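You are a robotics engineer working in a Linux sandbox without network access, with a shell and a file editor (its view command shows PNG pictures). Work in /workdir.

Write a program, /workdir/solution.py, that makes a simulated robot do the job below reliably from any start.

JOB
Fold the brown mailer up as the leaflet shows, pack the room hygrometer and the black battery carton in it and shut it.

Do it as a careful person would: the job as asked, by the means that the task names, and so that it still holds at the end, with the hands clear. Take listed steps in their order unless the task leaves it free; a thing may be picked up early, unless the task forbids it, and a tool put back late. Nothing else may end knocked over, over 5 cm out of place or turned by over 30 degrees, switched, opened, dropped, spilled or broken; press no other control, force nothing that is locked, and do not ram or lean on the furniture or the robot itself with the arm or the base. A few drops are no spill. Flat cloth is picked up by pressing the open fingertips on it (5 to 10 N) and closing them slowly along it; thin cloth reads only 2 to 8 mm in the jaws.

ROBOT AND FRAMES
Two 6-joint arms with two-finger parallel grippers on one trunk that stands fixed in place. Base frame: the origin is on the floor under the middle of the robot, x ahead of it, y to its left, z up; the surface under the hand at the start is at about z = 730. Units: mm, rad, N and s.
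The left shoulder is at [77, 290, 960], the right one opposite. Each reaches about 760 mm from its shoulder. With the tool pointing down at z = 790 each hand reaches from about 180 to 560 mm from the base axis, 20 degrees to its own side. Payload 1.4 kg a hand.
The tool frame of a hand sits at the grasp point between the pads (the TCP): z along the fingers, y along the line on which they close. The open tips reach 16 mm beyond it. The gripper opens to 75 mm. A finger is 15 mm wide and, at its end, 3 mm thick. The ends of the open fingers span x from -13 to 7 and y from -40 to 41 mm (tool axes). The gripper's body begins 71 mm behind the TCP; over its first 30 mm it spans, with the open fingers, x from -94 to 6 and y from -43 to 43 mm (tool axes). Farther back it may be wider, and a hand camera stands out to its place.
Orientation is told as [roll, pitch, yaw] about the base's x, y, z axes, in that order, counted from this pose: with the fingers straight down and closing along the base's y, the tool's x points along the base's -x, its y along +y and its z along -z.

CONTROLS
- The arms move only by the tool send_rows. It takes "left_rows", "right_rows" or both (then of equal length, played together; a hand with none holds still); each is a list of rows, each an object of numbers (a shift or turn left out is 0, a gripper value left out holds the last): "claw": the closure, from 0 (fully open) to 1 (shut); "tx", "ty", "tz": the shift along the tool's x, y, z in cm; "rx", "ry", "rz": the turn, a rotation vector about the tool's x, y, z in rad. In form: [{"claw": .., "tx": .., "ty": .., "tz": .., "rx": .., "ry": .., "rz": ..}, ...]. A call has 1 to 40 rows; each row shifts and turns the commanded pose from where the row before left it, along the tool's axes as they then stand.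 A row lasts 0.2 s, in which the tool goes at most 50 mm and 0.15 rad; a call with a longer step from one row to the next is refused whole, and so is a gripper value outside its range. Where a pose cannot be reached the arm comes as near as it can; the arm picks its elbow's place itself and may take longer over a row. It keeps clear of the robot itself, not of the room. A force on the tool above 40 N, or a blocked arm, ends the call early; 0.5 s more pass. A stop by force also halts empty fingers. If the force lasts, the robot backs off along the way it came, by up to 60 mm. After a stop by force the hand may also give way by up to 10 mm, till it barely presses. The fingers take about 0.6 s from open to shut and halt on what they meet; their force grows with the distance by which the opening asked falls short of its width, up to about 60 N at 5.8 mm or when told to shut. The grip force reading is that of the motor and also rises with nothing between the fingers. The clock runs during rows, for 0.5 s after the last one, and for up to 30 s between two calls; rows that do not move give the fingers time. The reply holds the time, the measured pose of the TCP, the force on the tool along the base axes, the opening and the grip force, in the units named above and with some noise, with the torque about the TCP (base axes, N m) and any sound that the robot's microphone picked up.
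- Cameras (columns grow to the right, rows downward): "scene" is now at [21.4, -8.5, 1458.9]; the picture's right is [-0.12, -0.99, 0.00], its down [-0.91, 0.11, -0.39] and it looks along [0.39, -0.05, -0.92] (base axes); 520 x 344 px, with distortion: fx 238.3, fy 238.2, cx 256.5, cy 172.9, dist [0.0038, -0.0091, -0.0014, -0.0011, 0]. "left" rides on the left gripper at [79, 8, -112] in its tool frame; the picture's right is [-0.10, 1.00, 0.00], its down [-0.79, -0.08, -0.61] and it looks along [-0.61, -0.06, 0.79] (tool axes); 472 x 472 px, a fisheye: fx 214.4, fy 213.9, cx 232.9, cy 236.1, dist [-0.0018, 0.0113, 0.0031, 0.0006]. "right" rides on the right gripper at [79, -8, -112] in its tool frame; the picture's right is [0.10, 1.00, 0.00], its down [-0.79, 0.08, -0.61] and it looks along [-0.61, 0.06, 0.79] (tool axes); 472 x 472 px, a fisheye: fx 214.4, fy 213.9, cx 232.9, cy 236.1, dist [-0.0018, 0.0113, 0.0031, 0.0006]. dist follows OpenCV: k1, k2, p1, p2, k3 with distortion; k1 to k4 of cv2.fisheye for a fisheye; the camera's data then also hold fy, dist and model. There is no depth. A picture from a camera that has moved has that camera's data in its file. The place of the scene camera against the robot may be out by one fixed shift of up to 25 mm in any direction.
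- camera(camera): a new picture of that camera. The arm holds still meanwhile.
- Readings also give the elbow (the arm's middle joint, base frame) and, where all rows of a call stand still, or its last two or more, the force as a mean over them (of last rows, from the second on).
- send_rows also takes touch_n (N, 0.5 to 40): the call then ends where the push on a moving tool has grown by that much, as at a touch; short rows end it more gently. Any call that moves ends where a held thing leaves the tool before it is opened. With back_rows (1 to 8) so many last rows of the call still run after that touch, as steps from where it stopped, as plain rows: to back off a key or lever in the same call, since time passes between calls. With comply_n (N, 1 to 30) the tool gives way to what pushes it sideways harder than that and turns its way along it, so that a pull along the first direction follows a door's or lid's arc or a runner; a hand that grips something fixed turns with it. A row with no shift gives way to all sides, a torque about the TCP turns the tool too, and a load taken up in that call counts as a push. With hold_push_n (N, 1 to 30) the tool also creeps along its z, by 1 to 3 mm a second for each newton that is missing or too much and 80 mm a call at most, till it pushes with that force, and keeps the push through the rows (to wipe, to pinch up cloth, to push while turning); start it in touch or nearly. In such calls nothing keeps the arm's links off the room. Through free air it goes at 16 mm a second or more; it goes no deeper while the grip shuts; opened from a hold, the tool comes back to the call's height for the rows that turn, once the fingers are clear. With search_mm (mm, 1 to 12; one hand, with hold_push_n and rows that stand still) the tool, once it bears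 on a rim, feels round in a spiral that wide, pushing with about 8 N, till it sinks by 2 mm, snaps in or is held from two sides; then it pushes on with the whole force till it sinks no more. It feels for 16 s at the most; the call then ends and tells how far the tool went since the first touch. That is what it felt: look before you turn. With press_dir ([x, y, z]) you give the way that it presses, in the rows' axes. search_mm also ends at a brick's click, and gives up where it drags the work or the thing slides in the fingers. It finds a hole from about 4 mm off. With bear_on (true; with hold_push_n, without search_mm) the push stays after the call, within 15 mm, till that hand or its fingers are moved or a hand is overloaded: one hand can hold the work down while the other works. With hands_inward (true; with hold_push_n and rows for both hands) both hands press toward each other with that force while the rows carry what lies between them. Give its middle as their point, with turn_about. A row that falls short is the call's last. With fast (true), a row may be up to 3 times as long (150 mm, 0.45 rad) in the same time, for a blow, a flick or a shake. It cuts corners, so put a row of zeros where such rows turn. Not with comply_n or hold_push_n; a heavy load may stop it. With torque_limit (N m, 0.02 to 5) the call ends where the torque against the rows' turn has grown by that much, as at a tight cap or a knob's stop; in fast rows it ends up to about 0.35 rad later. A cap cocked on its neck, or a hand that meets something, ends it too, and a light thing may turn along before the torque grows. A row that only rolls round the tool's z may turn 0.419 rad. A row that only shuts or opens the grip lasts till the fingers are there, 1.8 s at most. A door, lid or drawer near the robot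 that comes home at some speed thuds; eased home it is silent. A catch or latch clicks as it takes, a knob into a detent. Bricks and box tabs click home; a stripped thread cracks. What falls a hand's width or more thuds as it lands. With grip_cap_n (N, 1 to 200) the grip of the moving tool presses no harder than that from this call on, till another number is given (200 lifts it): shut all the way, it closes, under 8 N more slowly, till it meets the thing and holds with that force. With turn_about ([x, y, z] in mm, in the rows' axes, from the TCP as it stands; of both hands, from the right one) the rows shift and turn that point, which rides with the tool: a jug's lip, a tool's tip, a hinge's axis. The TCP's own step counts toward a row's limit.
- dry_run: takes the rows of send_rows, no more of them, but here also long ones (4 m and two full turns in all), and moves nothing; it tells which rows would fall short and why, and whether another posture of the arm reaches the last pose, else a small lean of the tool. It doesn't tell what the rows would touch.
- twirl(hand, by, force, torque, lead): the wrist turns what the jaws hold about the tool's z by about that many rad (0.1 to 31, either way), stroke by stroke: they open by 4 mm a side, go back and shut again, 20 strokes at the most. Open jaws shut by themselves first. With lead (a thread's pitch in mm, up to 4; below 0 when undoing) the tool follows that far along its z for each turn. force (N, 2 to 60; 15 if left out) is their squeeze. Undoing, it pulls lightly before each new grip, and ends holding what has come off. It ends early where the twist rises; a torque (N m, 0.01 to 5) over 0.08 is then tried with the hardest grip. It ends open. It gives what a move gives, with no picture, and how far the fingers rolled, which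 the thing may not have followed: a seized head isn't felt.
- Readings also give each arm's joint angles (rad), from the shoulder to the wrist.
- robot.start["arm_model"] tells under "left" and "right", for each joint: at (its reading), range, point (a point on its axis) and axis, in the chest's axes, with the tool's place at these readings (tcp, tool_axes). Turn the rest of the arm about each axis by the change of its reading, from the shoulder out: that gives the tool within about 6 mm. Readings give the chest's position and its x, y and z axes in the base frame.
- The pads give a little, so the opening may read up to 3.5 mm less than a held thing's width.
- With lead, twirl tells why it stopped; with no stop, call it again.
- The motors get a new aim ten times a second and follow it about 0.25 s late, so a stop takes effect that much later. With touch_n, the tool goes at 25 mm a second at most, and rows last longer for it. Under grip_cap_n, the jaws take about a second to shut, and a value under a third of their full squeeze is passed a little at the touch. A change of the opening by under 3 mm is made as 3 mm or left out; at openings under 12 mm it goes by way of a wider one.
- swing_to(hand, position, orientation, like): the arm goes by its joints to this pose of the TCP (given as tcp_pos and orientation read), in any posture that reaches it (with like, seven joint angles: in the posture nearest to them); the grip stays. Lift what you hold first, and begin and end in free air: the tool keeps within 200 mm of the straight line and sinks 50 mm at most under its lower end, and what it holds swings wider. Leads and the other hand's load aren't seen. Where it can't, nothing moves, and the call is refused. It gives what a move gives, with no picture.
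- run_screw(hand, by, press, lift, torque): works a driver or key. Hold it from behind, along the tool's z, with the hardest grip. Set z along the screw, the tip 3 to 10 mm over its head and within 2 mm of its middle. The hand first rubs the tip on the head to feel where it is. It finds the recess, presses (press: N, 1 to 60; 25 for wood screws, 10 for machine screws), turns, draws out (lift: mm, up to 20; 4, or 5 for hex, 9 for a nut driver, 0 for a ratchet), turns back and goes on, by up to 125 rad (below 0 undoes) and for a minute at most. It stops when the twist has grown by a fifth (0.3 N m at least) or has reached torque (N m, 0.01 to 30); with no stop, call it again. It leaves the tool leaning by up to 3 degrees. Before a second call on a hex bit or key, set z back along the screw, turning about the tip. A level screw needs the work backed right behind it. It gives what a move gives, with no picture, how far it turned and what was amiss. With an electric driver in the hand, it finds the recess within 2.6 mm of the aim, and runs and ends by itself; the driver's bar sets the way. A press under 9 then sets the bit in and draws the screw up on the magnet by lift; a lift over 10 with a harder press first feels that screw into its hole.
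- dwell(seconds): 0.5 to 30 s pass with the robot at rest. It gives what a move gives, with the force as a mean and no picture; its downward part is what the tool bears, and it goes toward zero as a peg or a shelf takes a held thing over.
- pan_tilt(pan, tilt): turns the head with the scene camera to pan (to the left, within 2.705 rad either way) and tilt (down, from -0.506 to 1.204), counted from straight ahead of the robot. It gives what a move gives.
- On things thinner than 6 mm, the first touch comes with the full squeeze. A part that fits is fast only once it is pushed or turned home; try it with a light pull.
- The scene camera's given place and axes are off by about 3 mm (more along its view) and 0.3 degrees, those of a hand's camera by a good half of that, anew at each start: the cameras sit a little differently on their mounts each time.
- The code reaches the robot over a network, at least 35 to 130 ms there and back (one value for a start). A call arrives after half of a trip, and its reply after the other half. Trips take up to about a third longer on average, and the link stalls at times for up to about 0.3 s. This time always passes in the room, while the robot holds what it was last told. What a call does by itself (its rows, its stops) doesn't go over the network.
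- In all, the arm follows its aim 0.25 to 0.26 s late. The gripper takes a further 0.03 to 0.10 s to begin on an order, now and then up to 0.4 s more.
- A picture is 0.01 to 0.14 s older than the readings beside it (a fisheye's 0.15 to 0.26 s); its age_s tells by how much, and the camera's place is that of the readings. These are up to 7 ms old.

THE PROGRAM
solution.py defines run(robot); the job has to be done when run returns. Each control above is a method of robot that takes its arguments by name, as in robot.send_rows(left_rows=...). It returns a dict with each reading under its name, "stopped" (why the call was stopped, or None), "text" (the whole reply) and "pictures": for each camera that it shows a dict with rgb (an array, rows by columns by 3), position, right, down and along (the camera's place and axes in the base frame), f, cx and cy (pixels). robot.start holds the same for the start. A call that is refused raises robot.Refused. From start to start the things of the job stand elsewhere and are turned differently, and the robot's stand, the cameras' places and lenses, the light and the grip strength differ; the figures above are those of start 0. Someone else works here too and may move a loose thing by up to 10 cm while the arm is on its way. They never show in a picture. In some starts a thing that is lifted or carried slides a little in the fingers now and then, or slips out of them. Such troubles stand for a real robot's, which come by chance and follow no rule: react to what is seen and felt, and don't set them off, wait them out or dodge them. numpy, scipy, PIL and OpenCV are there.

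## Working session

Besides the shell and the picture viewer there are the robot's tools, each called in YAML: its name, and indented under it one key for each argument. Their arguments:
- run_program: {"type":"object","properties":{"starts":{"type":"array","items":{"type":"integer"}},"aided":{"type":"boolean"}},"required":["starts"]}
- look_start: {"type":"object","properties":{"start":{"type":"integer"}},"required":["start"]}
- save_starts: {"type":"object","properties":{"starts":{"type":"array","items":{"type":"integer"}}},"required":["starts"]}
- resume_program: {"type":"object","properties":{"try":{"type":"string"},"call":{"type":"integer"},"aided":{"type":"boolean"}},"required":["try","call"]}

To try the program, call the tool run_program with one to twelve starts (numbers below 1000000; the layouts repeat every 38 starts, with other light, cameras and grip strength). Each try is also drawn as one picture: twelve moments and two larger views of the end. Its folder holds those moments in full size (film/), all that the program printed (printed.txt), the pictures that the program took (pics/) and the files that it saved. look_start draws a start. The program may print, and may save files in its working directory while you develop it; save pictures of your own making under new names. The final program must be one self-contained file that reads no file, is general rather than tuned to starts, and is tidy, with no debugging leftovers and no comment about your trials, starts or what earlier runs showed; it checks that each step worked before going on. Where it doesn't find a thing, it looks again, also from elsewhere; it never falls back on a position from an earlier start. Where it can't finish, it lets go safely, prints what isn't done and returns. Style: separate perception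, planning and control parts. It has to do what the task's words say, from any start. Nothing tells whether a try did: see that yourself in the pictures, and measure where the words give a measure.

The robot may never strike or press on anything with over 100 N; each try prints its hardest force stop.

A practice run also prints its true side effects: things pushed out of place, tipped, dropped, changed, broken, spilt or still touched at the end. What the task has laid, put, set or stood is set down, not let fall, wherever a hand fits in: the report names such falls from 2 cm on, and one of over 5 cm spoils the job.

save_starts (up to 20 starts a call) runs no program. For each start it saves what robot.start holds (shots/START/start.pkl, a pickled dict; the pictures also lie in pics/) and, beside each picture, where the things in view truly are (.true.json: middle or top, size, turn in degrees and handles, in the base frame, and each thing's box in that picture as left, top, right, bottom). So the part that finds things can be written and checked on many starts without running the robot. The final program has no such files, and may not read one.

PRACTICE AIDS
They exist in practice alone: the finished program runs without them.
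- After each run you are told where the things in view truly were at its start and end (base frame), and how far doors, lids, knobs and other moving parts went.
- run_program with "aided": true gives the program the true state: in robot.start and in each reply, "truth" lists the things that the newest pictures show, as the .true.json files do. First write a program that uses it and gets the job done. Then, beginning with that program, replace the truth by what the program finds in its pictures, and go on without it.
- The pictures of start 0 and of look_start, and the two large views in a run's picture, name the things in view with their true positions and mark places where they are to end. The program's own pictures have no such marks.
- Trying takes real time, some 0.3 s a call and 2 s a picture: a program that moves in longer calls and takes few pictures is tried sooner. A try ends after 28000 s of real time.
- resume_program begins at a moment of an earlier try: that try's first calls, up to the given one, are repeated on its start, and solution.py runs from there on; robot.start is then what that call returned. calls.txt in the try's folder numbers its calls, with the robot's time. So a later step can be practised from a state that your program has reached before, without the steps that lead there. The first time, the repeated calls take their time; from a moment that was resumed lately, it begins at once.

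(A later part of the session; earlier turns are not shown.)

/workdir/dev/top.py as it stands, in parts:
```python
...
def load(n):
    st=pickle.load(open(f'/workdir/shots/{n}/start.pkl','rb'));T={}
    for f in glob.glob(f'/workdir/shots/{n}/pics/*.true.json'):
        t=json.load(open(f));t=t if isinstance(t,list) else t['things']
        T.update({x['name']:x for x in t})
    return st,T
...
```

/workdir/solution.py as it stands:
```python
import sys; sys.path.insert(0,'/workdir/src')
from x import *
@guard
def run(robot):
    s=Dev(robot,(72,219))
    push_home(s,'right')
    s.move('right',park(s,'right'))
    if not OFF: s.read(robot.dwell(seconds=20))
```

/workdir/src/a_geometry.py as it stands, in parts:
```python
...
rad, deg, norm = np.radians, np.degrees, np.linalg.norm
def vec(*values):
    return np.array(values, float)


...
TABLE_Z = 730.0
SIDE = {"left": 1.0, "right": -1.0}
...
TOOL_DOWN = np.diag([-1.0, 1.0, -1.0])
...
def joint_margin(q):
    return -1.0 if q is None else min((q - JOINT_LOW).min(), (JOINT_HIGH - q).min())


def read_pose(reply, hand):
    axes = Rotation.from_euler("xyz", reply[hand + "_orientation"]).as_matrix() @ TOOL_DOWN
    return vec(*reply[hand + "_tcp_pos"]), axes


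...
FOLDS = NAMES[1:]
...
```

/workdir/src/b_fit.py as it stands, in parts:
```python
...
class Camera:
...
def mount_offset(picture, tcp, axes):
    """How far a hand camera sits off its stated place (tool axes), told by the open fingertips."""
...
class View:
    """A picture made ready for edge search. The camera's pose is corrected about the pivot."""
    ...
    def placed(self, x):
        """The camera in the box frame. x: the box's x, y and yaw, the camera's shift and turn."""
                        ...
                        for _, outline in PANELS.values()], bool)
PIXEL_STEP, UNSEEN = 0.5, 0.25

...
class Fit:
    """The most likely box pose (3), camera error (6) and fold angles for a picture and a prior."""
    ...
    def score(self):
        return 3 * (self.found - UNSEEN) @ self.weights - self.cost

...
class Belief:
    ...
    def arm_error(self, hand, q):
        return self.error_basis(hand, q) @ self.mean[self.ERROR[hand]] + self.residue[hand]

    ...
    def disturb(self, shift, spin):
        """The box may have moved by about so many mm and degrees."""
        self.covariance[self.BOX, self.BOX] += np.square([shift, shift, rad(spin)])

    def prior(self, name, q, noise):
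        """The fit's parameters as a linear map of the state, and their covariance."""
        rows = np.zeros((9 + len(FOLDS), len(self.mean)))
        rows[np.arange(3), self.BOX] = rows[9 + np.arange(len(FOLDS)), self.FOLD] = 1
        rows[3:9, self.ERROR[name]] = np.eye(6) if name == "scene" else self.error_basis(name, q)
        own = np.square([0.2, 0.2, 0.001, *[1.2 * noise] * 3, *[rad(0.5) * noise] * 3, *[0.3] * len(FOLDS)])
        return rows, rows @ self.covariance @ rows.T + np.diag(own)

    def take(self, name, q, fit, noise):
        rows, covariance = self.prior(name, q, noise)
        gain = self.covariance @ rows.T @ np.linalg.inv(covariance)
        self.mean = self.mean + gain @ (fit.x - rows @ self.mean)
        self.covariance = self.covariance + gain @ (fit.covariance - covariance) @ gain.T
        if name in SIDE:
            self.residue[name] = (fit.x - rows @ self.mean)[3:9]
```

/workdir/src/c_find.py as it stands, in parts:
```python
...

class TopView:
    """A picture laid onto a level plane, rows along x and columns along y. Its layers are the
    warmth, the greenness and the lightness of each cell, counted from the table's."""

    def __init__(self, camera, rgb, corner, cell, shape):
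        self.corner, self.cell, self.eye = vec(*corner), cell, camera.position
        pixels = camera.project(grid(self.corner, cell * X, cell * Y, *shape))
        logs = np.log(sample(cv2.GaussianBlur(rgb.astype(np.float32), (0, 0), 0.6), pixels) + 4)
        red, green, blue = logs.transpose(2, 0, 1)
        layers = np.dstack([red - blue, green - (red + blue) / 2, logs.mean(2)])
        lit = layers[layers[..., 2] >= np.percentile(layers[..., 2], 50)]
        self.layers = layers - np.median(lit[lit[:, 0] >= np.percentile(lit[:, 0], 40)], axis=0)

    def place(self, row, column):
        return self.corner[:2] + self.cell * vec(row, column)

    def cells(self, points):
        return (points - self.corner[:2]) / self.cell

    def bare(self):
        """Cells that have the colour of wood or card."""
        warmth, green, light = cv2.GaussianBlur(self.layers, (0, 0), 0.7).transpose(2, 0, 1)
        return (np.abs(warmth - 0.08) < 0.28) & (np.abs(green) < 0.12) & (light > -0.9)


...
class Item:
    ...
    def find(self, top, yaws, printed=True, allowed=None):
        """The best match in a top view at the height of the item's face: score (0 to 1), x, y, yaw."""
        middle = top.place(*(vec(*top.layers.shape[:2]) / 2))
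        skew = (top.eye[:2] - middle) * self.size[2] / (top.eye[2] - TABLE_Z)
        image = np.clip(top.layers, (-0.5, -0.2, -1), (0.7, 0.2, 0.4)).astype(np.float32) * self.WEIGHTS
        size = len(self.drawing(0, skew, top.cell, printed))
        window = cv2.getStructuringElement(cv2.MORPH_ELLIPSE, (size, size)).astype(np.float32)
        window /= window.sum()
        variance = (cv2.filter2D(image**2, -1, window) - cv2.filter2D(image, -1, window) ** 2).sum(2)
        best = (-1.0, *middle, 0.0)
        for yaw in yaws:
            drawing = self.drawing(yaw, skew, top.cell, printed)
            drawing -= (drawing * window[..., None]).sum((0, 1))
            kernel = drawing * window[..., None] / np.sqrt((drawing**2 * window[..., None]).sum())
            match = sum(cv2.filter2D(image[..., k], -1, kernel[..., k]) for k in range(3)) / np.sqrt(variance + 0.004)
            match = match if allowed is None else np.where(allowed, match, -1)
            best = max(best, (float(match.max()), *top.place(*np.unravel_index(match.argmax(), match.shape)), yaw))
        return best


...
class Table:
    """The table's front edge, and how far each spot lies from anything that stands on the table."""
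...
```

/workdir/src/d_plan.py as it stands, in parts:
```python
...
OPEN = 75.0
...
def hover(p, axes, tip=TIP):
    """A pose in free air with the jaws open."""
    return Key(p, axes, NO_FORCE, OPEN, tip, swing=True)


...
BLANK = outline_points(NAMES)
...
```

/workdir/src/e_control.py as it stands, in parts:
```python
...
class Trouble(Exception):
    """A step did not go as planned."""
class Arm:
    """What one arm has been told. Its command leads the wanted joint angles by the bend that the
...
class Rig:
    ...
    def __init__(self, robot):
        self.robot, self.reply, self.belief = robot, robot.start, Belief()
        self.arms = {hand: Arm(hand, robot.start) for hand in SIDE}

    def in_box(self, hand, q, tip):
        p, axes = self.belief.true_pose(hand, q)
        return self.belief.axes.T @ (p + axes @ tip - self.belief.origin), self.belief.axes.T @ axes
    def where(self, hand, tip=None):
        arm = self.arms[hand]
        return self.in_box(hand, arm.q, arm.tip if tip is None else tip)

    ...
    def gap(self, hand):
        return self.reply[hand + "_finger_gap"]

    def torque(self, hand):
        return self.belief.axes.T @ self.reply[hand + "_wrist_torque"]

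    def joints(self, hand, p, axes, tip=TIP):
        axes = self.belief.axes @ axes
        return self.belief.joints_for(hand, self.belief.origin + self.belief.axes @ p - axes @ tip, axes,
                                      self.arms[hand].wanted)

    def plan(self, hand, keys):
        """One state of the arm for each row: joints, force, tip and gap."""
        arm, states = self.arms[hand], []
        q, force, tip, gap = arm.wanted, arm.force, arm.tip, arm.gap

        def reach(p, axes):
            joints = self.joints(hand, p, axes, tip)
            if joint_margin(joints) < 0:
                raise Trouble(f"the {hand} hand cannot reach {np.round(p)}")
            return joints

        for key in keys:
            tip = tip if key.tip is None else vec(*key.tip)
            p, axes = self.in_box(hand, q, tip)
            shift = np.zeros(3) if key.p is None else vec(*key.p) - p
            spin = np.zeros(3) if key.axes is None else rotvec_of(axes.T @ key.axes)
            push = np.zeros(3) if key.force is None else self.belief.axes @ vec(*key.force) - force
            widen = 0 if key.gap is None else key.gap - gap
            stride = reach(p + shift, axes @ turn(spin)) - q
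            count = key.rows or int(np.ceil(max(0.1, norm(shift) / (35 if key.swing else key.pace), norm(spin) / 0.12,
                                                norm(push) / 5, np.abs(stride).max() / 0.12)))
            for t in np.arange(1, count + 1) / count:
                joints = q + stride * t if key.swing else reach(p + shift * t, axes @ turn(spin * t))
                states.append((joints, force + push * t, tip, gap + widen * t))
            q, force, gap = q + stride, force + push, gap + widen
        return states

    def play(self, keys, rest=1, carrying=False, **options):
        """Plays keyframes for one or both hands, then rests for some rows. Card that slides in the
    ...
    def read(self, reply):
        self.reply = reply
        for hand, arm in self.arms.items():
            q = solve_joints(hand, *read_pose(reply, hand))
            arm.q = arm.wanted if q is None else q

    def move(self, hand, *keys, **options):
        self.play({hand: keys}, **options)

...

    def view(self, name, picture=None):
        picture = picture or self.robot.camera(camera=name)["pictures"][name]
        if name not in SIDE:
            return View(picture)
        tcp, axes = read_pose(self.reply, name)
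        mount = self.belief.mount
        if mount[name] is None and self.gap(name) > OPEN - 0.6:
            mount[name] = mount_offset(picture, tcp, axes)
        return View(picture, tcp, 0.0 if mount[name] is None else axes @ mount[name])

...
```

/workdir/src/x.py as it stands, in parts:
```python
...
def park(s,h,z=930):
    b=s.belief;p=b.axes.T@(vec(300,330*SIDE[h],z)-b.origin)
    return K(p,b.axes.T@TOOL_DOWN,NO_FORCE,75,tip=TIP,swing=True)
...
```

```bash
cd /workdir; head -50 runs/059_start24/log.txt | cut -c1-170; echo; cut -c1-170 runs/064_start24/log.txt; echo; cut -c1-170 runs/065_start24/log.txt | head -20; echo; cut -c1-170 runs/072_start24/log.txt; cut -c1-170 runs/073_start24/log.txt
```

```text
42 front_ear:83 r 148,-88,108 e2,-2,-3 F1,0,1 g75 box-3,-7,2,y-0 F=91  
43 LOOK r q0.58 c1 n116 tip 157,-78,107 box4,-0,2,y1  F~91(91)
44 front_ear:84 r 148,-91,20 e2,-5,-3 F0,0,2 g0/44 box4,-0,2,y1   
45 sweep:78 r 62,-50,24 e0,2,0 F-1,3,0 g0/44 box3,-1,2,y1 rfe=172 CLEAR 51,3,58 
46 sweep:79 r 129,-31,20 e1,-3,-3 F0,3,-2 g0/44 box3,-2,2,y1 rfe=91  
47 front_ear:86 r 143,-28,104 e-1,0,1 F0,-1,-2 g75 box3,-2,2,y1   
48 LOOK r q0.56 c3 n123 tip 139,-25,104 box0,-0,2,y1  rfe~90(91)
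49 flat_back:92 r 211,92,42 e5,1,-3 F-1,-4,1 g75 box0,-0,2,y1   
50 LOOK r q0.58 c6 n127 tip 212,95,41 box1,2,2,y1 
51 flat_back:93 r 192,88,9 e-3,-4,-2 F0,1,1 g0/40 box1,2,2,y1   
52 flat_back:94 l -84,-64,27 e-13,-7,-8 r-1,4,1 F0,3,0 g2/58 box-7,4,25,y2,t9 lbe=2 li=2 lo=2 lt=4  
53 flat_back:95 r 139,87,10 e-4,-5,-1 F1,4,-2 g0/40 box-7,4,25,y2,t9   
54 flat_back:95 l -76,-64,14 e-10,-7,-14 r-1,2,0 F-1,-1,1 g2/58 box-0,5,2,y1 li=1 lo=1 lt=1 rbe=32  
55 flat_back:99 r 64,82,8 e-3,-9,-6 F0,1,3 g0/40 box-0,5,2,y2 rbe=166  
56 flat_back:100 r 130,88,101 e-5,-2,1 F0,1,-2 g75 box-0,5,2,y2 lbe=1 rbe=86  
57 LOOK r q0.54 c5 n134 tip 129,84,102 box-0,3,2,y2  rbe~86(86)
58 let_go_fr:120 l -63,-66,101 e2,2,3 F0,-1,-2 g75 box4,10,2,y2 F=73 lo=0  
59 LOOK l q0.61 c6 n108 tip -67,-73,102 box2,8,2,y2  F~73(73)
60 run:7 l -300,-67,200 e0,0,1 F0,0,-2 g75 box2,8,2,y2   
61 grip_fron:61 r 70,-81,80 e0,-5,0 F-1,2,-0 g59 box2,8,2,y2   
62 grip_fron:61 r 71,-78,25 e1,-2,-3 F0,0,1 g59 box2,8,2,y2   
63 grip_fron:62 r 65,-67,27 e-5,-1,-1 F-2,1,14 g2/58 box1,6,2,y2 F=88  
64 front_ear:83 l -148,-93,107 e-2,-4,-4 F-1,0,2 g75 box1,6,2,y2   
65 LOOK l q0.45 c3 n100 tip -149,-95,107 box1,2,2,y0  F~90(88)
66 front_ear:84 l -147,-91,21 e-2,-4,-2 F0,1,2 g0/44 box1,2,2,y0   
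67 sweep:78 l -65,-51,24 e-3,3,0 F0,4,-0 g0/45 box1,2,2,y0 lfe=172  
68 sweep:79 l -130,-30,23 e-1,-1,-1 F1,2,-2 g0/44 box1,2,2,y0 F=89 lfe=91  
69 front_ear:86 l -143,-26,107 e1,3,2 F1,2,-1 g75 box1,2,2,y0   
70 LOOK l q0.48 c2 n102 tip -142,-26,105 box2,3,2,y0  lfe~89(91)
71 flat_back:92 l -209,92,46 e-4,0,-1 F1,-4,1 g75 box2,3,2,y0   
72 LOOK l q0.53 c4 n117 tip -211,88,41 box3,3,2,y1 
73 flat_back:93 l -192,95,13 e3,3,2 F0,-4,1 g0/44 box3,3,2,y1   
74 flat_back:94 r 74,-70,36 e-3,1,2 F-1,0,4 g2/58 box6,2,19,y1,t9 B=1 F=88 ro=9  
75 flat_back:95 l -140,88,8 e3,-4,-3 F-2,3,-2 g0/45 box7,2,19,y1,t9 lbe=2  
76 flat_back:95 r 68,-72,27 e-3,-1,-1 F3,-2,10 g2/57 box7,3,2,y1 B=0 F=89 lbe=32 ro=1  
77 flat_back:99 l -62,86,8 e4,-5,-7 F0,-2,1 g0/45 box7,3,1,y1 lbe=172  
78 flat_back:100 l -132,89,98 e3,-1,-2 F0,2,-2 g75 box7,3,2,y1 lbe=90  
79 LOOK l q0.43 c2 n92 tip -135,89,99 box6,3,2,y1  lbe~88(90)
80 carry:65 r 72,-86,27 e-4,3,-1 F1,1,13 g2/58 box11,-10,2,y1 F=88  
81 let_go_fr:120 r 67,-78,101 e-4,3,3 F1,1,-1 g74 box5,9,2,y1 F=74  
82 LOOK r q0.61 c1 n112 tip 62,-83,101 box1,3,2,y1  F~73(74)
== mark 82 ears
lean -4
83 grip_back:107 l -102,91,87 e1,0,2 F-3,-5,1 g75 box1,3,2,y1   
84 LOOK l q0.52 c4 n125 tip -100,90,89 box2,2,2,y0 
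85 grip_back:108 l -106,92,41 e-1,1,-2 F1,1,1 g10 box2,2,2,y0   
86 shut:58 l -106,92,41 e-1,1,-2 F-1,0,2 g2/58 box-2,2,2,y-1 F=73 lbe=94  
87 grip_back:108 l -106,93,40 e-1,2,-3 F1,2,11 g2/58 box-2,2,2,y-1   
88 turn_back:111 l -105,51,46 e0,1,-1 F2,3,3 g2/58 box-2,1,1,y0 B=50 lbe=93 ro=0  
lean -6

151 seat:159 l -94,-7,21 e6,1,3 F-1,-2,1 g28 box3,-1,2,y-0 li=60 lt=98 rt=82  
152 seat:163 l -101,-7,23 e3,1,5 F3,3,0 g9/58 box3,-1,1,y-0 B=88 li=109 lo=90 lt=72  
153 seat:165 l -100,-7,25 e1,0,3 F-2,-2,-2 g9/10 box3,-2,3,y-0,t1 li=108 rt=83  
154 seat:167 l -103,-8,21 e-2,-2,-2 F-2,1,10 g9/10 box3,-2,1,y-0 li=101 lt=79  
155 seat:167 l -104,-12,7 e-3,-5,-15 F1,2,6 g9/5 box3,-2,1,y-0 F=88 li=99 lt=81  ['heard: click, click']
156 leave_wal:175 l -101,-8,111 e4,0,1 F0,0,-1 g75 box4,-2,1,y-0 B=89 F=89  
157 LOOK l q0.71 c2 n41 tip -104,-6,112 box3,-2,1,y0  rt~82(83) ri~98(98) lbe~86(90) lo~89(90) lt~82(81) li~98(99)
158 leave_wal:175 r 104,-2,115 e-1,6,5 F-1,0,-1 g75 box3,-2,1,y0 L=0 ri=97 rt=82  
159 LOOK r q0.69 c5 n49 tip 102,-1,115 box2,-1,1,y0 
160 run:9 r 201,-21,142 e0,0,2 F-1,1,0 g75 box2,-1,1,y0   
161 press_wal:172 l -105,-14,94 e-1,-1,-1 F-1,-3,-0 g75 box4,3,1,y-2 L=-1  
162 LOOK l q0.67 c2 n44 tip -107,-16,94 box3,2,1,y-2 
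163 press_wal:173 l -108,-16,65 e-3,-4,-1 F-1,-1,23 g50 box3,3,2,y-3 L=-2 li=97 lt=83  
164 run:9 l -129,-19,131 e1,1,1 F0,0,-1 g75 box3,3,1,y-3   
165 run:9 l -199,-20,140 e0,-1,-0 F1,2,0 g75 box3,3,1,y-3   
166 press_wal:172 r 106,-13,94 e1,-1,-1 F3,-2,0 g75 box1,6,1,y-1 L=-1  
167 LOOK r q0.71 c2 n35 tip 106,-14,96 box1,6,1,y-1 
168 press_wal:173 r 108,-20,61 e3,-8,-5 F0,-1,18 g50 box1,6,2,y-1   
169 run:9 r 130,-20,133 e0,0,3 F0,-2,-2 g75 box1,6,1,y-1   
170 run:10 r 200,-21,141 e0,-1,1 F-1,2,1 g75 box1,6,1,y-1   
171 LOOK r q0.70 c7 n55 tip 199,-23,138 box1,6,1,y-1 
== mark 171 walls
172 grip_lid:187 l -147,74,250 e-1,2,-0 F1,-5,-2 g75 box1,6,1,y-1  CLEAR 212,235,6 
173 LOOK l q0.88 c2 n48 tip -147,72,251 box1,5,1,y-1 
174 grip_lid:188 l -73,70,171 e-1,-2,-6 F-1,1,13 g2/58 box2,5,2,y0 L=0  
== mark 174 lid
175 fold_wing:195 r 175,95,207 e0,0,1 F0,-5,-2 g75 box2,5,2,y0   
176 LOOK r q0.80 c2 n46 tip 174,94,207 box2,5,2,y0 
177 fold_wing:196 r 133,88,148 e0,-1,-1 F1,0,1 g0/39 box2,5,2,y0   
178 fold_wing:199 r 132,44,146 e0,0,-3 F4,6,0 g0/40 box-1,1,2,y-2 B=90 rw=28  
179 fold_wing:199 r 95,24,148 e1,-2,-1 F1,4,-0 g0/39 box-1,1,2,y-2 rw=99  
180 fold_wing:199 r 64,55,144 e7,-1,-5 F3,-4,1 g0/39 box1,4,4,y-1,t2 L=3 rw=162  
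181 fold_wing:200 r 150,8,211 e0,-2,1 F-1,-1,-2 g75 box2,5,4,y0,t2 rw=84  
182 LOOK r q0.69 c7 n62 tip 149,5,213 box1,5,4,y0,t2  rw~81(84)
== mark 182 wing

175 fold_wing:195 r 184,95,198 e1,0,-1 F-1,-5,-2 g75 box2,5,2,y0   
176 LOOK r q0.82 c0 n41 tip 184,95,197 box1,5,2,y0 
177 fold_wing:196 r 132,87,149 e-1,-2,-0 F0,0,2 g0/43 box1,5,2,y0   
178 fold_wing:199 r 60,69,160 e3,13,10 F3,-5,0 g0/43 box2,7,7,y1,t5 B=90 L=6 rw=172  
179 fold_wing:200 r 148,9,212 e-2,-1,2 F0,0,-1 g75 box2,6,6,y0,t4 F=87 L=5 rw=92  
180 LOOK r q0.68 c11 n52 tip 147,5,213 box2,6,6,y0,t4  F~90(87) L~-0(5) rw~88(92)
181 let_go:114 l -129,70,227 e0,-2,-6 F0,-3,-1 g75 box2,6,1,y0 F=89 L=1  
182 run:7 l -210,23,198 e0,2,-2 F-1,5,0 g75 box2,6,1,y0   
183 grip_lid:187 r 148,61,248 e0,0,-1 F-1,-4,-1 g75 box2,6,1,y0   
184 LOOK r q0.73 c5 n36 tip 147,59,250 box2,6,1,y0  L~4(1)
185 grip_lid:188 r 74,64,171 e2,-2,-5 F1,-2,13 g2/58 box1,8,2,y0 L=2  
186 fold_wing:195 l -183,88,197 e0,0,-2 F2,-6,-2 g75 box1,8,2,y0  CLEAR 268,196,7 
187 LOOK l q0.81 c2 n50 tip -183,86,197 box1,7,2,y0 
188 fold_wing:196 l -132,85,149 e1,-1,-1 F-1,1,2 g0/42 box1,7,2,y0   
189 fold_wing:199 l -57,67,165 e-1,15,16 r3,-2,1 F-2,-4,-2 g0/42 box-1,11,3,y-2,t1 lw=172  
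190 fold_wing:200 l -149,9,210 e1,-1,1 F0,0,-2 g75 box-1,10,2,y-2 L=1 lw=92  
191 LOOK l q0.74 c13 n49 tip -148,5,212 box-1,10,2,y-2  lw~91(92)
192 run:8 l -261,-28,198 e-1,-1,-1 F-2,4,0 g75 box-1,10,2,y-2   
== mark 192 wings
193 run:9 r 72,68,177 e0,2,1 F-1,2,-2 g20 box-1,9,1,y-2   

193 run:6 l -308,-96,200 e-1,1,-0 F-1,2,1 g75 box-1,10,2,y-2   
194 crease_tu:208 r 72,69,177 e0,3,1 F0,1,-2 g24 box-1,10,1,y-2   
195 crease_tu:209 r 30,65,230 e0,-2,-0 F2,-4,0 g2/58 box2,7,2,y0   
196 crease_tu:210 r 31,28,193 e1,-4,-9 F-1,-1,6 g2/58 box3,7,4,y1,t2 L=6 T=74  
197 crease_tu:211 r 33,33,192 e3,2,3 F2,-2,5 g26/3 box3,7,3,y1,t1 L=5 T=76  
198 follow:219 r 32,34,189 e2,2,7 F0,-2,4 g32/3 box3,7,3,y1,t1 L=4 T=84  
199 follow:219 r 36,29,150 e6,-7,-24 r-4,-3,0 F0,0,1 g32 box3,9,16,y1,t12 L=1 T=87  
200 follow:219 r 44,27,129 e14,-14,-39 r-6,-5,0 F1,-1,-1 g32 box3,5,1,y1 T=60  
201 follow:219 r 34,44,150 e4,-4,-13 r-2,-1,-0 F-1,-1,-3 g32 box3,5,1,y1   
== mark 201 over
202 crease_tu:214 r 24,35,226 e-6,1,17 r2,2,1 F0,0,-2 g35 box10,17,1,y4 L=0 T=49  
203 let_go:114 r 73,-14,244 e-2,2,15 r2,2,-0 F-1,2,-1 g75 box10,17,1,y4   
== mark 203 creased
204 fold_tuck:234 r 1,39,246 e1,0,-1 F3,-5,-2 g75 box10,17,1,y4   
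205 LOOK r q0.57 c5 n29 tip -5,28,246 box4,7,1,y4  L~-1(-0) T~47(49)
206 fold_tuck:235 r 6,28,208 e6,-10,-13 r-3,-2,-0 F0,-1,2 g75 box7,10,1,y4 L=2 T=71  
207 follow:219 r 0,31,208 e0,5,-4 F-2,4,2 g67 box7,10,1,y4 L=4 T=69  
208 follow:219 r -1,19,204 e-1,1,2 F1,-1,2 g67 box7,10,1,y4 B=91 L=6 T=72  
209 follow:219 r -1,13,193 e-1,0,3 F0,0,3 g64 box7,10,1,y4 L=7 T=85  
210 follow:219 r -2,9,183 e-2,-1,4 F2,-5,1 g57 box7,10,1,y4 L=6 T=98  
211 follow:219 r -2,12,174 e-2,0,5 F0,0,5 g48 box7,10,1,y4 L=9 T=107  
212 follow:219 r -2,15,170 e-2,3,3 F-3,4,4 g41 box7,9,1,y4 F=90 L=10 T=116  
== mark 212 wedge
213 follow:219 r -1,-1,166 e-1,3,9 F0,4,2 g41 box9,3,1,y4 L=13  
214 follow:219 r -4,-16,155 e-4,3,13 F-1,3,4 g41 box5,0,1,y4 L=20 T=117  
215 follow:219 r -5,-29,140 e-5,3,13 r1,2,-0 F0,2,3 g41 box5,0,1,y4 L=29 T=118  
216 follow:219 r -5,-38,122 e-5,4,14 r1,2,0 F0,1,3 g41 box5,2,1,y4 L=39 T=120  
217 follow:219 r -6,-47,96 e-6,0,7 F0,0,4 g41/2 box4,8,1,y3 L=54 T=116  
218 follow:219 r -6,-48,80 e-6,1,5 F0,-1,4 g41/2 box4,13,1,y3 L=62 T=112  
219 follow:219 r -3,-50,63 e-3,0,2 F0,-1,2 g41 box6,20,1,y2 L=72 T=102  
== mark 219 in
220 push_home:244 r -2,-22,87 e1,1,-6 F1,-2,2 g75 box8,15,1,y2 L=75 T=101  
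221 push_home:245 r 2,-29,76 e5,-2,-9 F0,0,2 g75 box12,12,2,y2 L=82 T=97  
222 push_home:245 r 4,-32,61 e7,-5,-14 r-1,-2,-0 F0,1,4 g75 box14,11,1,y3 F=89 L=90 T=90  
223 push_home:245 r 4,-33,58 e7,-6,-8 F1,0,7 g75 box14,11,1,y3 L=91 T=89  
224 push_home:245 r 4,-35,56 e7,-8,-10 r-2,-1,-0 F1,-1,15 g75 box14,11,1,y3   
225 push_home:246 r -5,-19,172 e-1,3,2 F-1,0,-1 g75 box14,12,1,y3   
226 run:7 r 347,-91,201 e0,-2,0 F0,3,0 g75 box14,12,1,y3   
226 run:7 r 348,-92,200 e0,-3,0 F0,2,1 g75 box14,12,1,y3   
```

```bash
cd /workdir; cat runs/041_start17/solution.py; cut -c1-160 runs/041_start17/log.txt;  cat runs/045_start24/solution.py; head -9 runs/045_start24/log.txt | cut -c1-160; for s in 5 17 23 33 37 20; do echo -n "start $s: "; cat runs/*_start$s/log.txt 2>/dev/null | grep -o " g[0-3]/[0-9]*" | sort | uniq -c | sort -rn | head -6 | tr '\n' ' '; echo; done; cat dev/coll.py; cat dev/top.py
```

```text
import sys; sys.path.insert(0,'/workdir/src')
from x import *
@guard
def run(robot):
    s=Dev(robot);s.seed();s.cheat=True
    drag(s,(385,s.belief.origin[1]),-90)
    s.move('right',park(s,'right'));s.mark('dragged')
    pinch(s,'left',-50);s.mark('pinched')
0 LOOK l q0.63 c1 n156 tip -167,-32,195 box0,-0,1,y-1 
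0 LOOK r q0.62 c1 n158 tip 116,-81,195 box-0,-0,1,y-1 
0 LOOK s q0.67 c1 n146 box-0,1,1,y-0 
1 drag:17 l -119,-6,51 e-3,-2,-2 F-1,0,1 g75 r 108,-32,50 e1,-3,-3 F0,0,2 g75 box-0,1,1,y-0   
2 LOOK l q0.61 c1 n128 tip -121,-4,50 box-0,0,1,y-0 
3 LOOK r q0.57 c0 n122 tip 109,-33,48 box-0,0,1,y-0 
4 drag:19 l -120,-4,3 e-5,0,0 F0,0,9 g0/39 r 107,-35,2 e0,-6,-1 F2,0,10 g0/42 box-0,0,1,y-0   
5 drag:21 l -119,11,4 e-5,-4,1 F-4,-6,8 g0/39 r 99,-53,3 e1,3,-0 F2,4,7 g0/42 box1,0,1,y-5   
6 drag:22 l -118,9,63 e2,-2,3 F0,0,-2 g75 r 103,-51,62 e4,1,2 F0,0,-2 g75 box1,0,2,y-5   
7 LOOK l q0.61 c4 n134 tip -117,-2,63 box1,-1,2,y-0 
8 LOOK r q0.59 c1 n129 tip 105,-43,62 box-0,-0,2,y-0 
9 run:7 r 242,-122,201 e-1,0,0 F0,-1,-3 g75 box-0,-0,2,y-0   
== mark 9 dragged
10 pinch:28 l -53,-147,28 e-3,-4,-2 F0,0,1 g75 box-0,-0,2,y-0   
11 LOOK l q0.57 c1 n98 tip -51,-148,27 box0,-1,2,y-0 
12 pinch:29 l -52,-134,13 e-2,4,1 F1,0,2 g68 box0,-1,2,y-0   
13 pinch:30 l -55,-134,-3 e-5,-9,-3 F-1,-3,25 g68 box0,-1,2,y-0   
14 pinch:35 l -55,-134,-3 e-5,-9,-3 F-1,-4,24 g68 box0,-1,2,y-0   
   lean -4:0.67 -3.4:0.00
15 pinch:37 l -55,-133,-3 e-5,-9,-3 F-1,-4,24 g66/5 box0,-1,2,y-0   
16 pinch:39 l -55,-67,-1 e-5,-9,-5 F-2,-4,24 g62/5 box0,-1,2,y-0 F=2  
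17 pinch:40 l -54,-66,-1 e-4,-9,-5 r-1,2,-0 F0,-4,23 g62/14 box0,-1,2,y-0 F=9  
18 pinch:41 l -55,-65,-1 e-5,-8,-5 F0,-4,22 g62/12 box0,-1,1,y-0 F=19  
19 pinch:41 l -55,-67,-1 e-5,-9,-5 r-1,1,-1 F0,-3,21 g59/16 box0,-1,1,y-0 F=29  
20 pinch:41 l -55,-66,-1 e-5,-8,-5 r-2,1,-1 F0,-3,20 g59/16 box0,-1,1,y-0 F=42  
21 pinch:42 l -53,-67,1 e-3,-10,-3 r-2,0,-0 F3,1,5 g47 box-1,-1,2,y-0 F=12  
22 pinch:43 l -47,-56,43 e3,1,4 F3,2,-0 g75 box3,23,2,y-1   
23 LOOK l q0.56 c8 n92 tip -49,-81,43 box1,1,2,y-0  F~13(12)
== mark 23 pinched
import sys; sys.path.insert(0,'/workdir/src')
from x import *
@guard
def run(robot):
    s=Dev(robot,(43,33))
    grip_front(s,'left');carry(s,'left',(365,s.belief.origin[1]),-82);overfold(s,'left');carry(s,'left',(372,s.belief.origin[1]),-90);s.mark('F')
    front_ear(s,'right');s.mark('fe')
    flat_back_ear(s,'right');s.mark('be')
    pull_back(s,'right');s.mark('B')
    let_go_front(s,'left');front_ear(s,'left');s.mark('lfe')
    back_ear(s,'left');s.mark('lbe')
    hold_back(s,'right');roll(s,'left')
34 grip_fron:61 l -71,-75,81 e-1,1,1 F1,2,-0 g60 box2,-1,2,y0   
35 grip_fron:61 l -70,-79,25 e0,-3,-3 F0,0,1 g60 box2,-1,2,y0   
36 grip_fron:62 l -69,-66,26 e1,1,-2 F1,1,8 g3/8 box4,1,2,y0 F=89 lo=0 lw=1  
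37 shut:58 l -79,-73,14 e-9,-6,-14 r-1,2,-1 F2,1,5 g2/58 box-1,-8,2,y-1 F=90  
38 carry:65 l -72,-103,14 e-12,-9,-14 r-1,2,-1 F0,0,2 g2/58 box-4,-27,2,y7   
top 48
39 overfold:70 l -76,-50,14 e-6,-3,-5 F-2,-5,8 g2/58 box0,7,1,y1 F=137 lfe=-3 rfe=-3  
40 overfold:70 l -83,-78,16 e-13,-11,-12 r-2,3,-1 F1,2,-0 g2/58 box-8,-12,2,y-1 F=91 lfe=-1 lo=1 rfe=-1  
41 carry:65 l -89,-54,15 e-11,-5,-13 r0,3,0 F1,0,2 g2/58 box-3,0,2,y-8 F=90  
start 5: 
start 17:       2  g0/42       2  g0/39 
start 23:       3  g0/46       1  g0/47 
start 33: 
start 37:       7  g0/41       4  g2/53       3  g3/21       2  g3/22       2  g0/40       1  g3/6 
start 20: 
from kin import *
X=np.load('/workdir/dev/coll.npy');S=X[:-6].reshape(-1,4);E=X[-6:]
def sph(h,q):
    p,R,P,A=chain(h,q);R=R*np.array([1,SIDE[h],1])
    return np.r_[p+S[:,:3]@R.T,[P[3],(P[3]+P[4])/2,P[3]*.75+P[2]*.25,P[3]*.5+P[2]*.5]],np.r_[S[:,3],E[0],E[1],E[2],E[2]]
def dbody(h,q):
    c,r=sph(h,q);a=c[:,0]-E[3];b=np.maximum(c[:,2]-E[4],E[5]-c[:,2])
    return (np.hypot(np.maximum(a,0),np.maximum(b,0))+np.minimum(np.maximum(a,b),0)-r).min()
def darm(ql,qr):
    c,r=sph('left',ql);c2,r2=sph('right',qr)
    return (np.linalg.norm(c[:,None]-c2[None],axis=-1)-r[:,None]-r2).min()
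import sys,glob,json,pickle;sys.path.insert(0,'/workdir/src')
from b_fit import *
def load(n):
    st=pickle.load(open(f'/workdir/shots/{n}/start.pkl','rb'));T={}
    for f in glob.glob(f'/workdir/shots/{n}/pics/*.true.json'):
        t=json.load(open(f));t=t if isinstance(t,list) else t['things']
        T.update({x['name']:x for x in t})
    return st,T
def top(pic,z=730,x0=800,y0=650,nx=360,ny=650,c=2):
    return sample(pic['rgb'],Camera(pic).project(grid(vec(x0,y0,z),-c*X,-c*Y,nx,ny)))
if __name__=='__main__':
    ims=[]
    for n in map(int,sys.argv[1:]):
        st,T=load(n);im=np.ascontiguousarray(top(st['pictures']['scene'])[...,::-1]);cv2.putText(im,str(n),(4,350),0,.8,(0,0,255),2);ims.append(cv2.resize(im,None,fx=.55,fy=.55,interpolation=cv2.INTER_AREA))
    cv2.imwrite('/workdir/view/m.png',np.vstack([np.hstack(ims[i:i+4]) for i in range(0,len(ims),4)]))
```

```bash
cd /workdir; python3 - <<'E'
import pickle,glob,cv2,numpy as np
ims=[]
for n in (0,12,29):
    s=pickle.load(open(f'shots/{n}/start.pkl','rb'))
    im=s['pictures']['left']['rgb'][...,::-1]
    ims.append(cv2.resize(im[40:240,150:450],None,fx=2.2,fy=2.2,interpolation=cv2.INTER_CUBIC))
cv2.imwrite('view/m.png',np.vstack(ims[1:]))
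print([k for k in s.keys()])
E
ls view | head -30
```

```text
['stopped', 'text', 'time_s', 'left_tcp_pos', 'left_orientation', 'left_force', 'left_wrist_torque', 'left_finger_gap', 'left_finger_force', 'left_joint angles', 'left_elbow', 'right_tcp_pos', 'right_orientation', 'right_force', 'right_wrist_torque', 'right_finger_gap', 'right_finger_force', 'right_joint angles', 'right_elbow', 'chest position', 'chest axes', 'head pan, tilt', 'pictures', 'arm_model']
a.png
m.png
m1.png
m2.png
tmpl.png
```

```bash
cd /workdir; ls runs/003_start0 runs/003_start0/pics runs/004_start0/pics runs/004_start0 | head -60; python3 - <<'E'
import cv2,numpy as np
im=cv2.imread('start0/pics/000_scene.png');print(im.shape)
E
```

```text
runs/003_start0:
calls.txt
film
film.png
pics
printed.txt
solution.py

runs/003_start0/pics:
000_left.json
000_left.png
000_right.json
000_right.png
000_scene.json
000_scene.png
004_right.json
004_right.png
007_right.json
007_right.png
009_right.json
009_right.png
011_right.json
011_right.png
013_right.json
013_right.png
017_right.json
017_right.png
019_right.json
019_right.png
020_scene.json
020_scene.png
028_scene.json
028_scene.png

runs/004_start0:
calls.txt
film
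film.png
pics
printed.txt
solution.py

runs/004_start0/pics:
000_left.json
000_left.png
000_right.json
000_right.png
000_scene.json
000_scene.png
015_right.json
015_right.png
019_right.json
019_right.png
022_right.json
022_right.png
025_right.json
025_right.png
029_right.json
029_right.png
032_right.json
(344, 520, 3)
```

View /workdir/view/a.png

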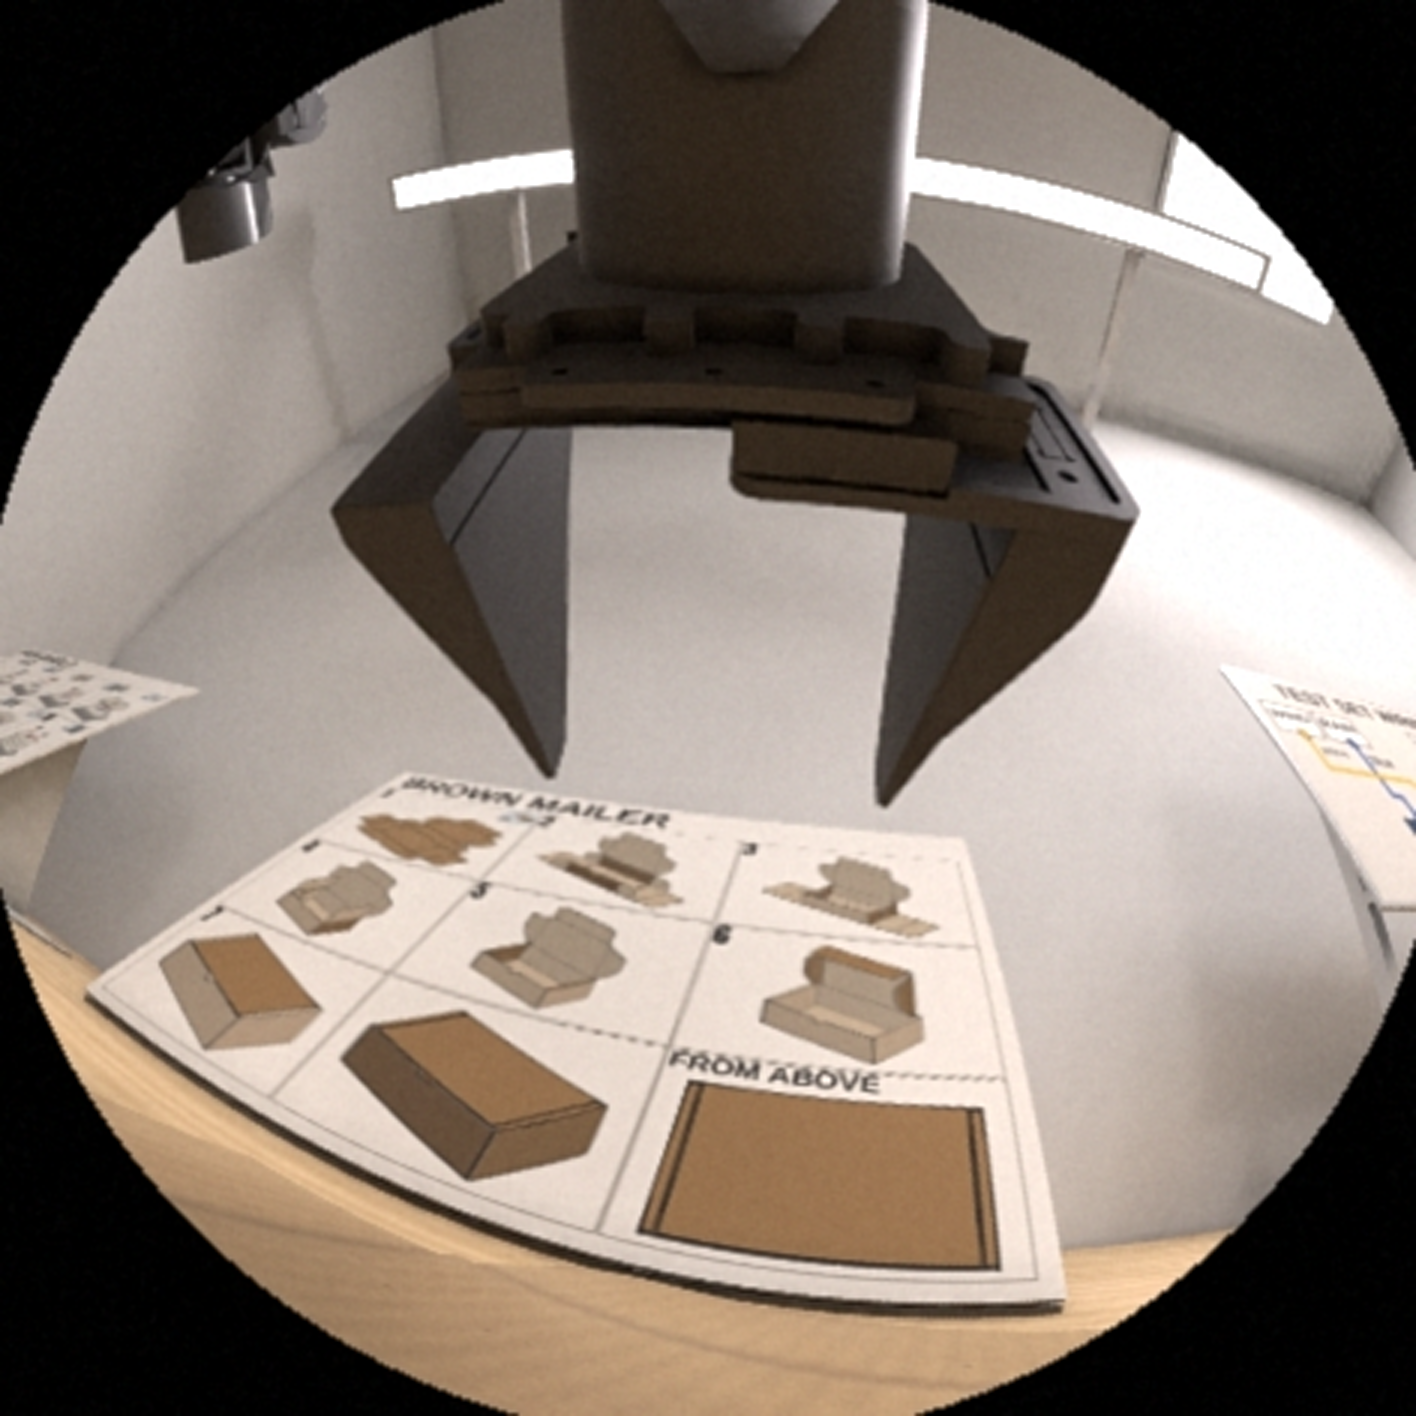

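```bash
cd /workdir; python3 - <<'E'
p='src/e_control.py';s=open(p).read()
s=s.replace('''        self.arms = {hand: Arm(hand, robot.start) for hand in SIDE}

''','''        self.arms = {hand: Arm(hand, robot.start) for hand in SIDE}
        self.clicks, self.strength, self.overview = 0, 0.0, None

''')
s=s.replace('''    def torque(self, hand):''','''    def squeeze(self, hand):
        return self.reply[hand + "_finger_force"]

    def force(self, hand):
        """The force that the hand has been told to push with."""
        return self.belief.axes.T @ self.arms[hand].force

    def torque(self, hand):''')
s=s.replace('''    def plan(self, hand, keys):''','''    def reaches(self, hand, key, margin=0.04):
        return joint_margin(self.joints(hand, key.p, key.axes, self.arms[hand].tip if key.tip is None else key.tip)) > margin

    def plan(self, hand, keys):''')
s=s.replace('''        self.reply = reply
        for hand, arm in self.arms.items():''','''        self.reply = reply
        self.clicks += len(re.findall(r"heard:.*click", reply["text"]))
        self.strength = max(self.strength, *map(self.squeeze, SIDE))
        for hand, arm in self.arms.items():''')
i=s.index('    def view(self, name, picture=None):')
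s=s[:i]+'''    def park(self, *hands):
        """Swings hands out to the sides, where they hide nothing and are in nobody's way."""
        axes, origin = self.belief.axes, self.belief.origin
        self.play({hand: [hover(axes.T @ (vec(270, 480 * SIDE[hand], 970) - origin), axes.T @ TOOL_DOWN)]
                   for hand in hands})

    def picture(self, name):
        return self.robot.camera(camera=name)["pictures"][name]

    def view(self, name, picture):
        if name not in SIDE:
            return View(picture)
        tcp, axes = read_pose(self.reply, name)
        mount = self.belief.mount
        if mount[name] is None and self.gap(name) > OPEN - 0.6:
            mount[name] = mount_offset(picture, tcp, axes)
        return View(picture, tcp, 0.0 if mount[name] is None else axes @ mount[name])

    def look(self, name, guesses=({},), picture=None, places=None):
        """Updates the belief from a picture, trying each guess at the folds and at the box's place."""
        view = self.view(name, picture or self.picture(name))
        q = self.arms[name].q if name in SIDE else None
        noise = 0.3 if q is None else 1 + norm(self.arms[name].force) / 10
        return self.belief.update(name, view, q, noise, guesses, places or [self.belief.place])

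    def see(self, hand, guesses=({},)):
        """Looks with a hand's camera; where the box is not as believed, searches ever farther."""
        picture = self.picture(hand)
        if self.look(hand, guesses, picture):
            return
        self.belief.disturb(12, 4)
        if not self.look(hand, guesses, picture):
            self.search(guesses)
            self.look(hand, guesses, picture)

    def search(self, guesses=({},)):
        """Finds the box again with the scene camera."""
        picture, here = self.picture("scene"), self.belief.place
        self.belief.disturb(20, 7)
        around = [here + vec(x, y, yaw) for x in range(-100, 101, 50) for y in range(-100, 101, 50) for yaw in (-15, 0, 15)]
        if not (self.look("scene", guesses, picture) or self.look("scene", guesses[:1], picture, around)):
            raise Trouble("the mailer was not found")

    def approach(self, hand, key, *before, guesses=({},)):
        """Swings to a pose in free air and looks from there; follows the box if it has been moved."""
        for _ in range(3):
            self.move(hand, *before, key)
            self.see(hand, guesses)
            if norm(self.where(hand)[0] - key.p) < 20:
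                return
            before = ()

    def top_view(self, name, picture, corner, cell, shape):
        camera = Camera(picture)
        if name in SIDE:
            view, error = self.view(name, picture), self.belief.arm_error(name, self.arms[name].q)
        else:
            view, error = View(picture), self.belief.mean[self.belief.ERROR[name]]
        return TopView(view.placed(vec(0, 0, 0, *error)), view.rgb, corner, cell, shape)

    def table(self):
        top = self.top_view("scene", self.overview, *WHOLE_TABLE)
        return Table(top, placed(BLANK, self.belief.place))
'''
s=s.replace("        camera = Camera(picture)\n        if name in SIDE:","        if name in SIDE:")
open(p,'w').write(s)

p='src/b_fit.py';s=open(p).read()
i=s.index('    def take(self, name, q, fit, noise):')
s=s[:i]+'''    def update(self, name, view, q, noise, guesses, places):
        """Takes in the best fit to a view over these guesses, and returns it if it is good enough."""
        rows, covariance = self.prior(name, q, noise)
        fits = []
        for place in places:
            for guess in guesses:
                mean = self.mean.copy()
                mean[self.BOX] = place[0], place[1], rad(place[2])
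                mean[[self.FOLD[FOLDS.index(fold)] for fold in guess]] = list(guess.values())
                fits.append((Fit(view, rows @ mean, covariance), mean))
        self.fit, mean = fit, _ = max(fits, key=lambda pair: pair[0].score())
        if fit.quality < GOOD_FIT:
            return None
        gain = self.covariance @ rows.T @ np.linalg.inv(covariance)
        self.mean = mean + gain @ (fit.x - rows @ mean)
        self.covariance = self.covariance + gain @ (fit.covariance - covariance) @ gain.T
        if name in SIDE:
            self.residue[name] = (fit.x - rows @ self.mean)[3:9]
        return fit
'''
s=s.replace("self.fit, mean = fit, _ = max(","fit, mean = max(")
s=s.replace("PIXEL_STEP, UNSEEN = 0.5, 0.25","PIXEL_STEP, UNSEEN, GOOD_FIT = 0.5, 0.25, 0.33")
open(p,'w').write(s)

p='src/c_find.py';s=open(p).read()
s=s.replace('''class TopView:
    """A picture laid onto a level plane, rows along x and columns along y. Its layers are the
    warmth, the greenness and the lightness of each cell, counted from the table's."""
''','''WHOLE_TABLE = (100, -640, 2), 4, (190, 330)


class TopView:
    """A picture laid onto a level plane above the table, rows along x and columns along y. Its layers
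    are the warmth, the greenness and the lightness of each cell, counted from the table's."""
''').replace("(top.eye[2] - TABLE_Z)","top.eye[2]")
open(p,'w').write(s)
E
grep -n "eye" src/c_find.py
```

```text
16:        self.corner, self.cell, self.eye = vec(*corner), cell, camera.position
97:        skew = (top.eye[:2] - middle) * self.size[2] / top.eye[2]
```

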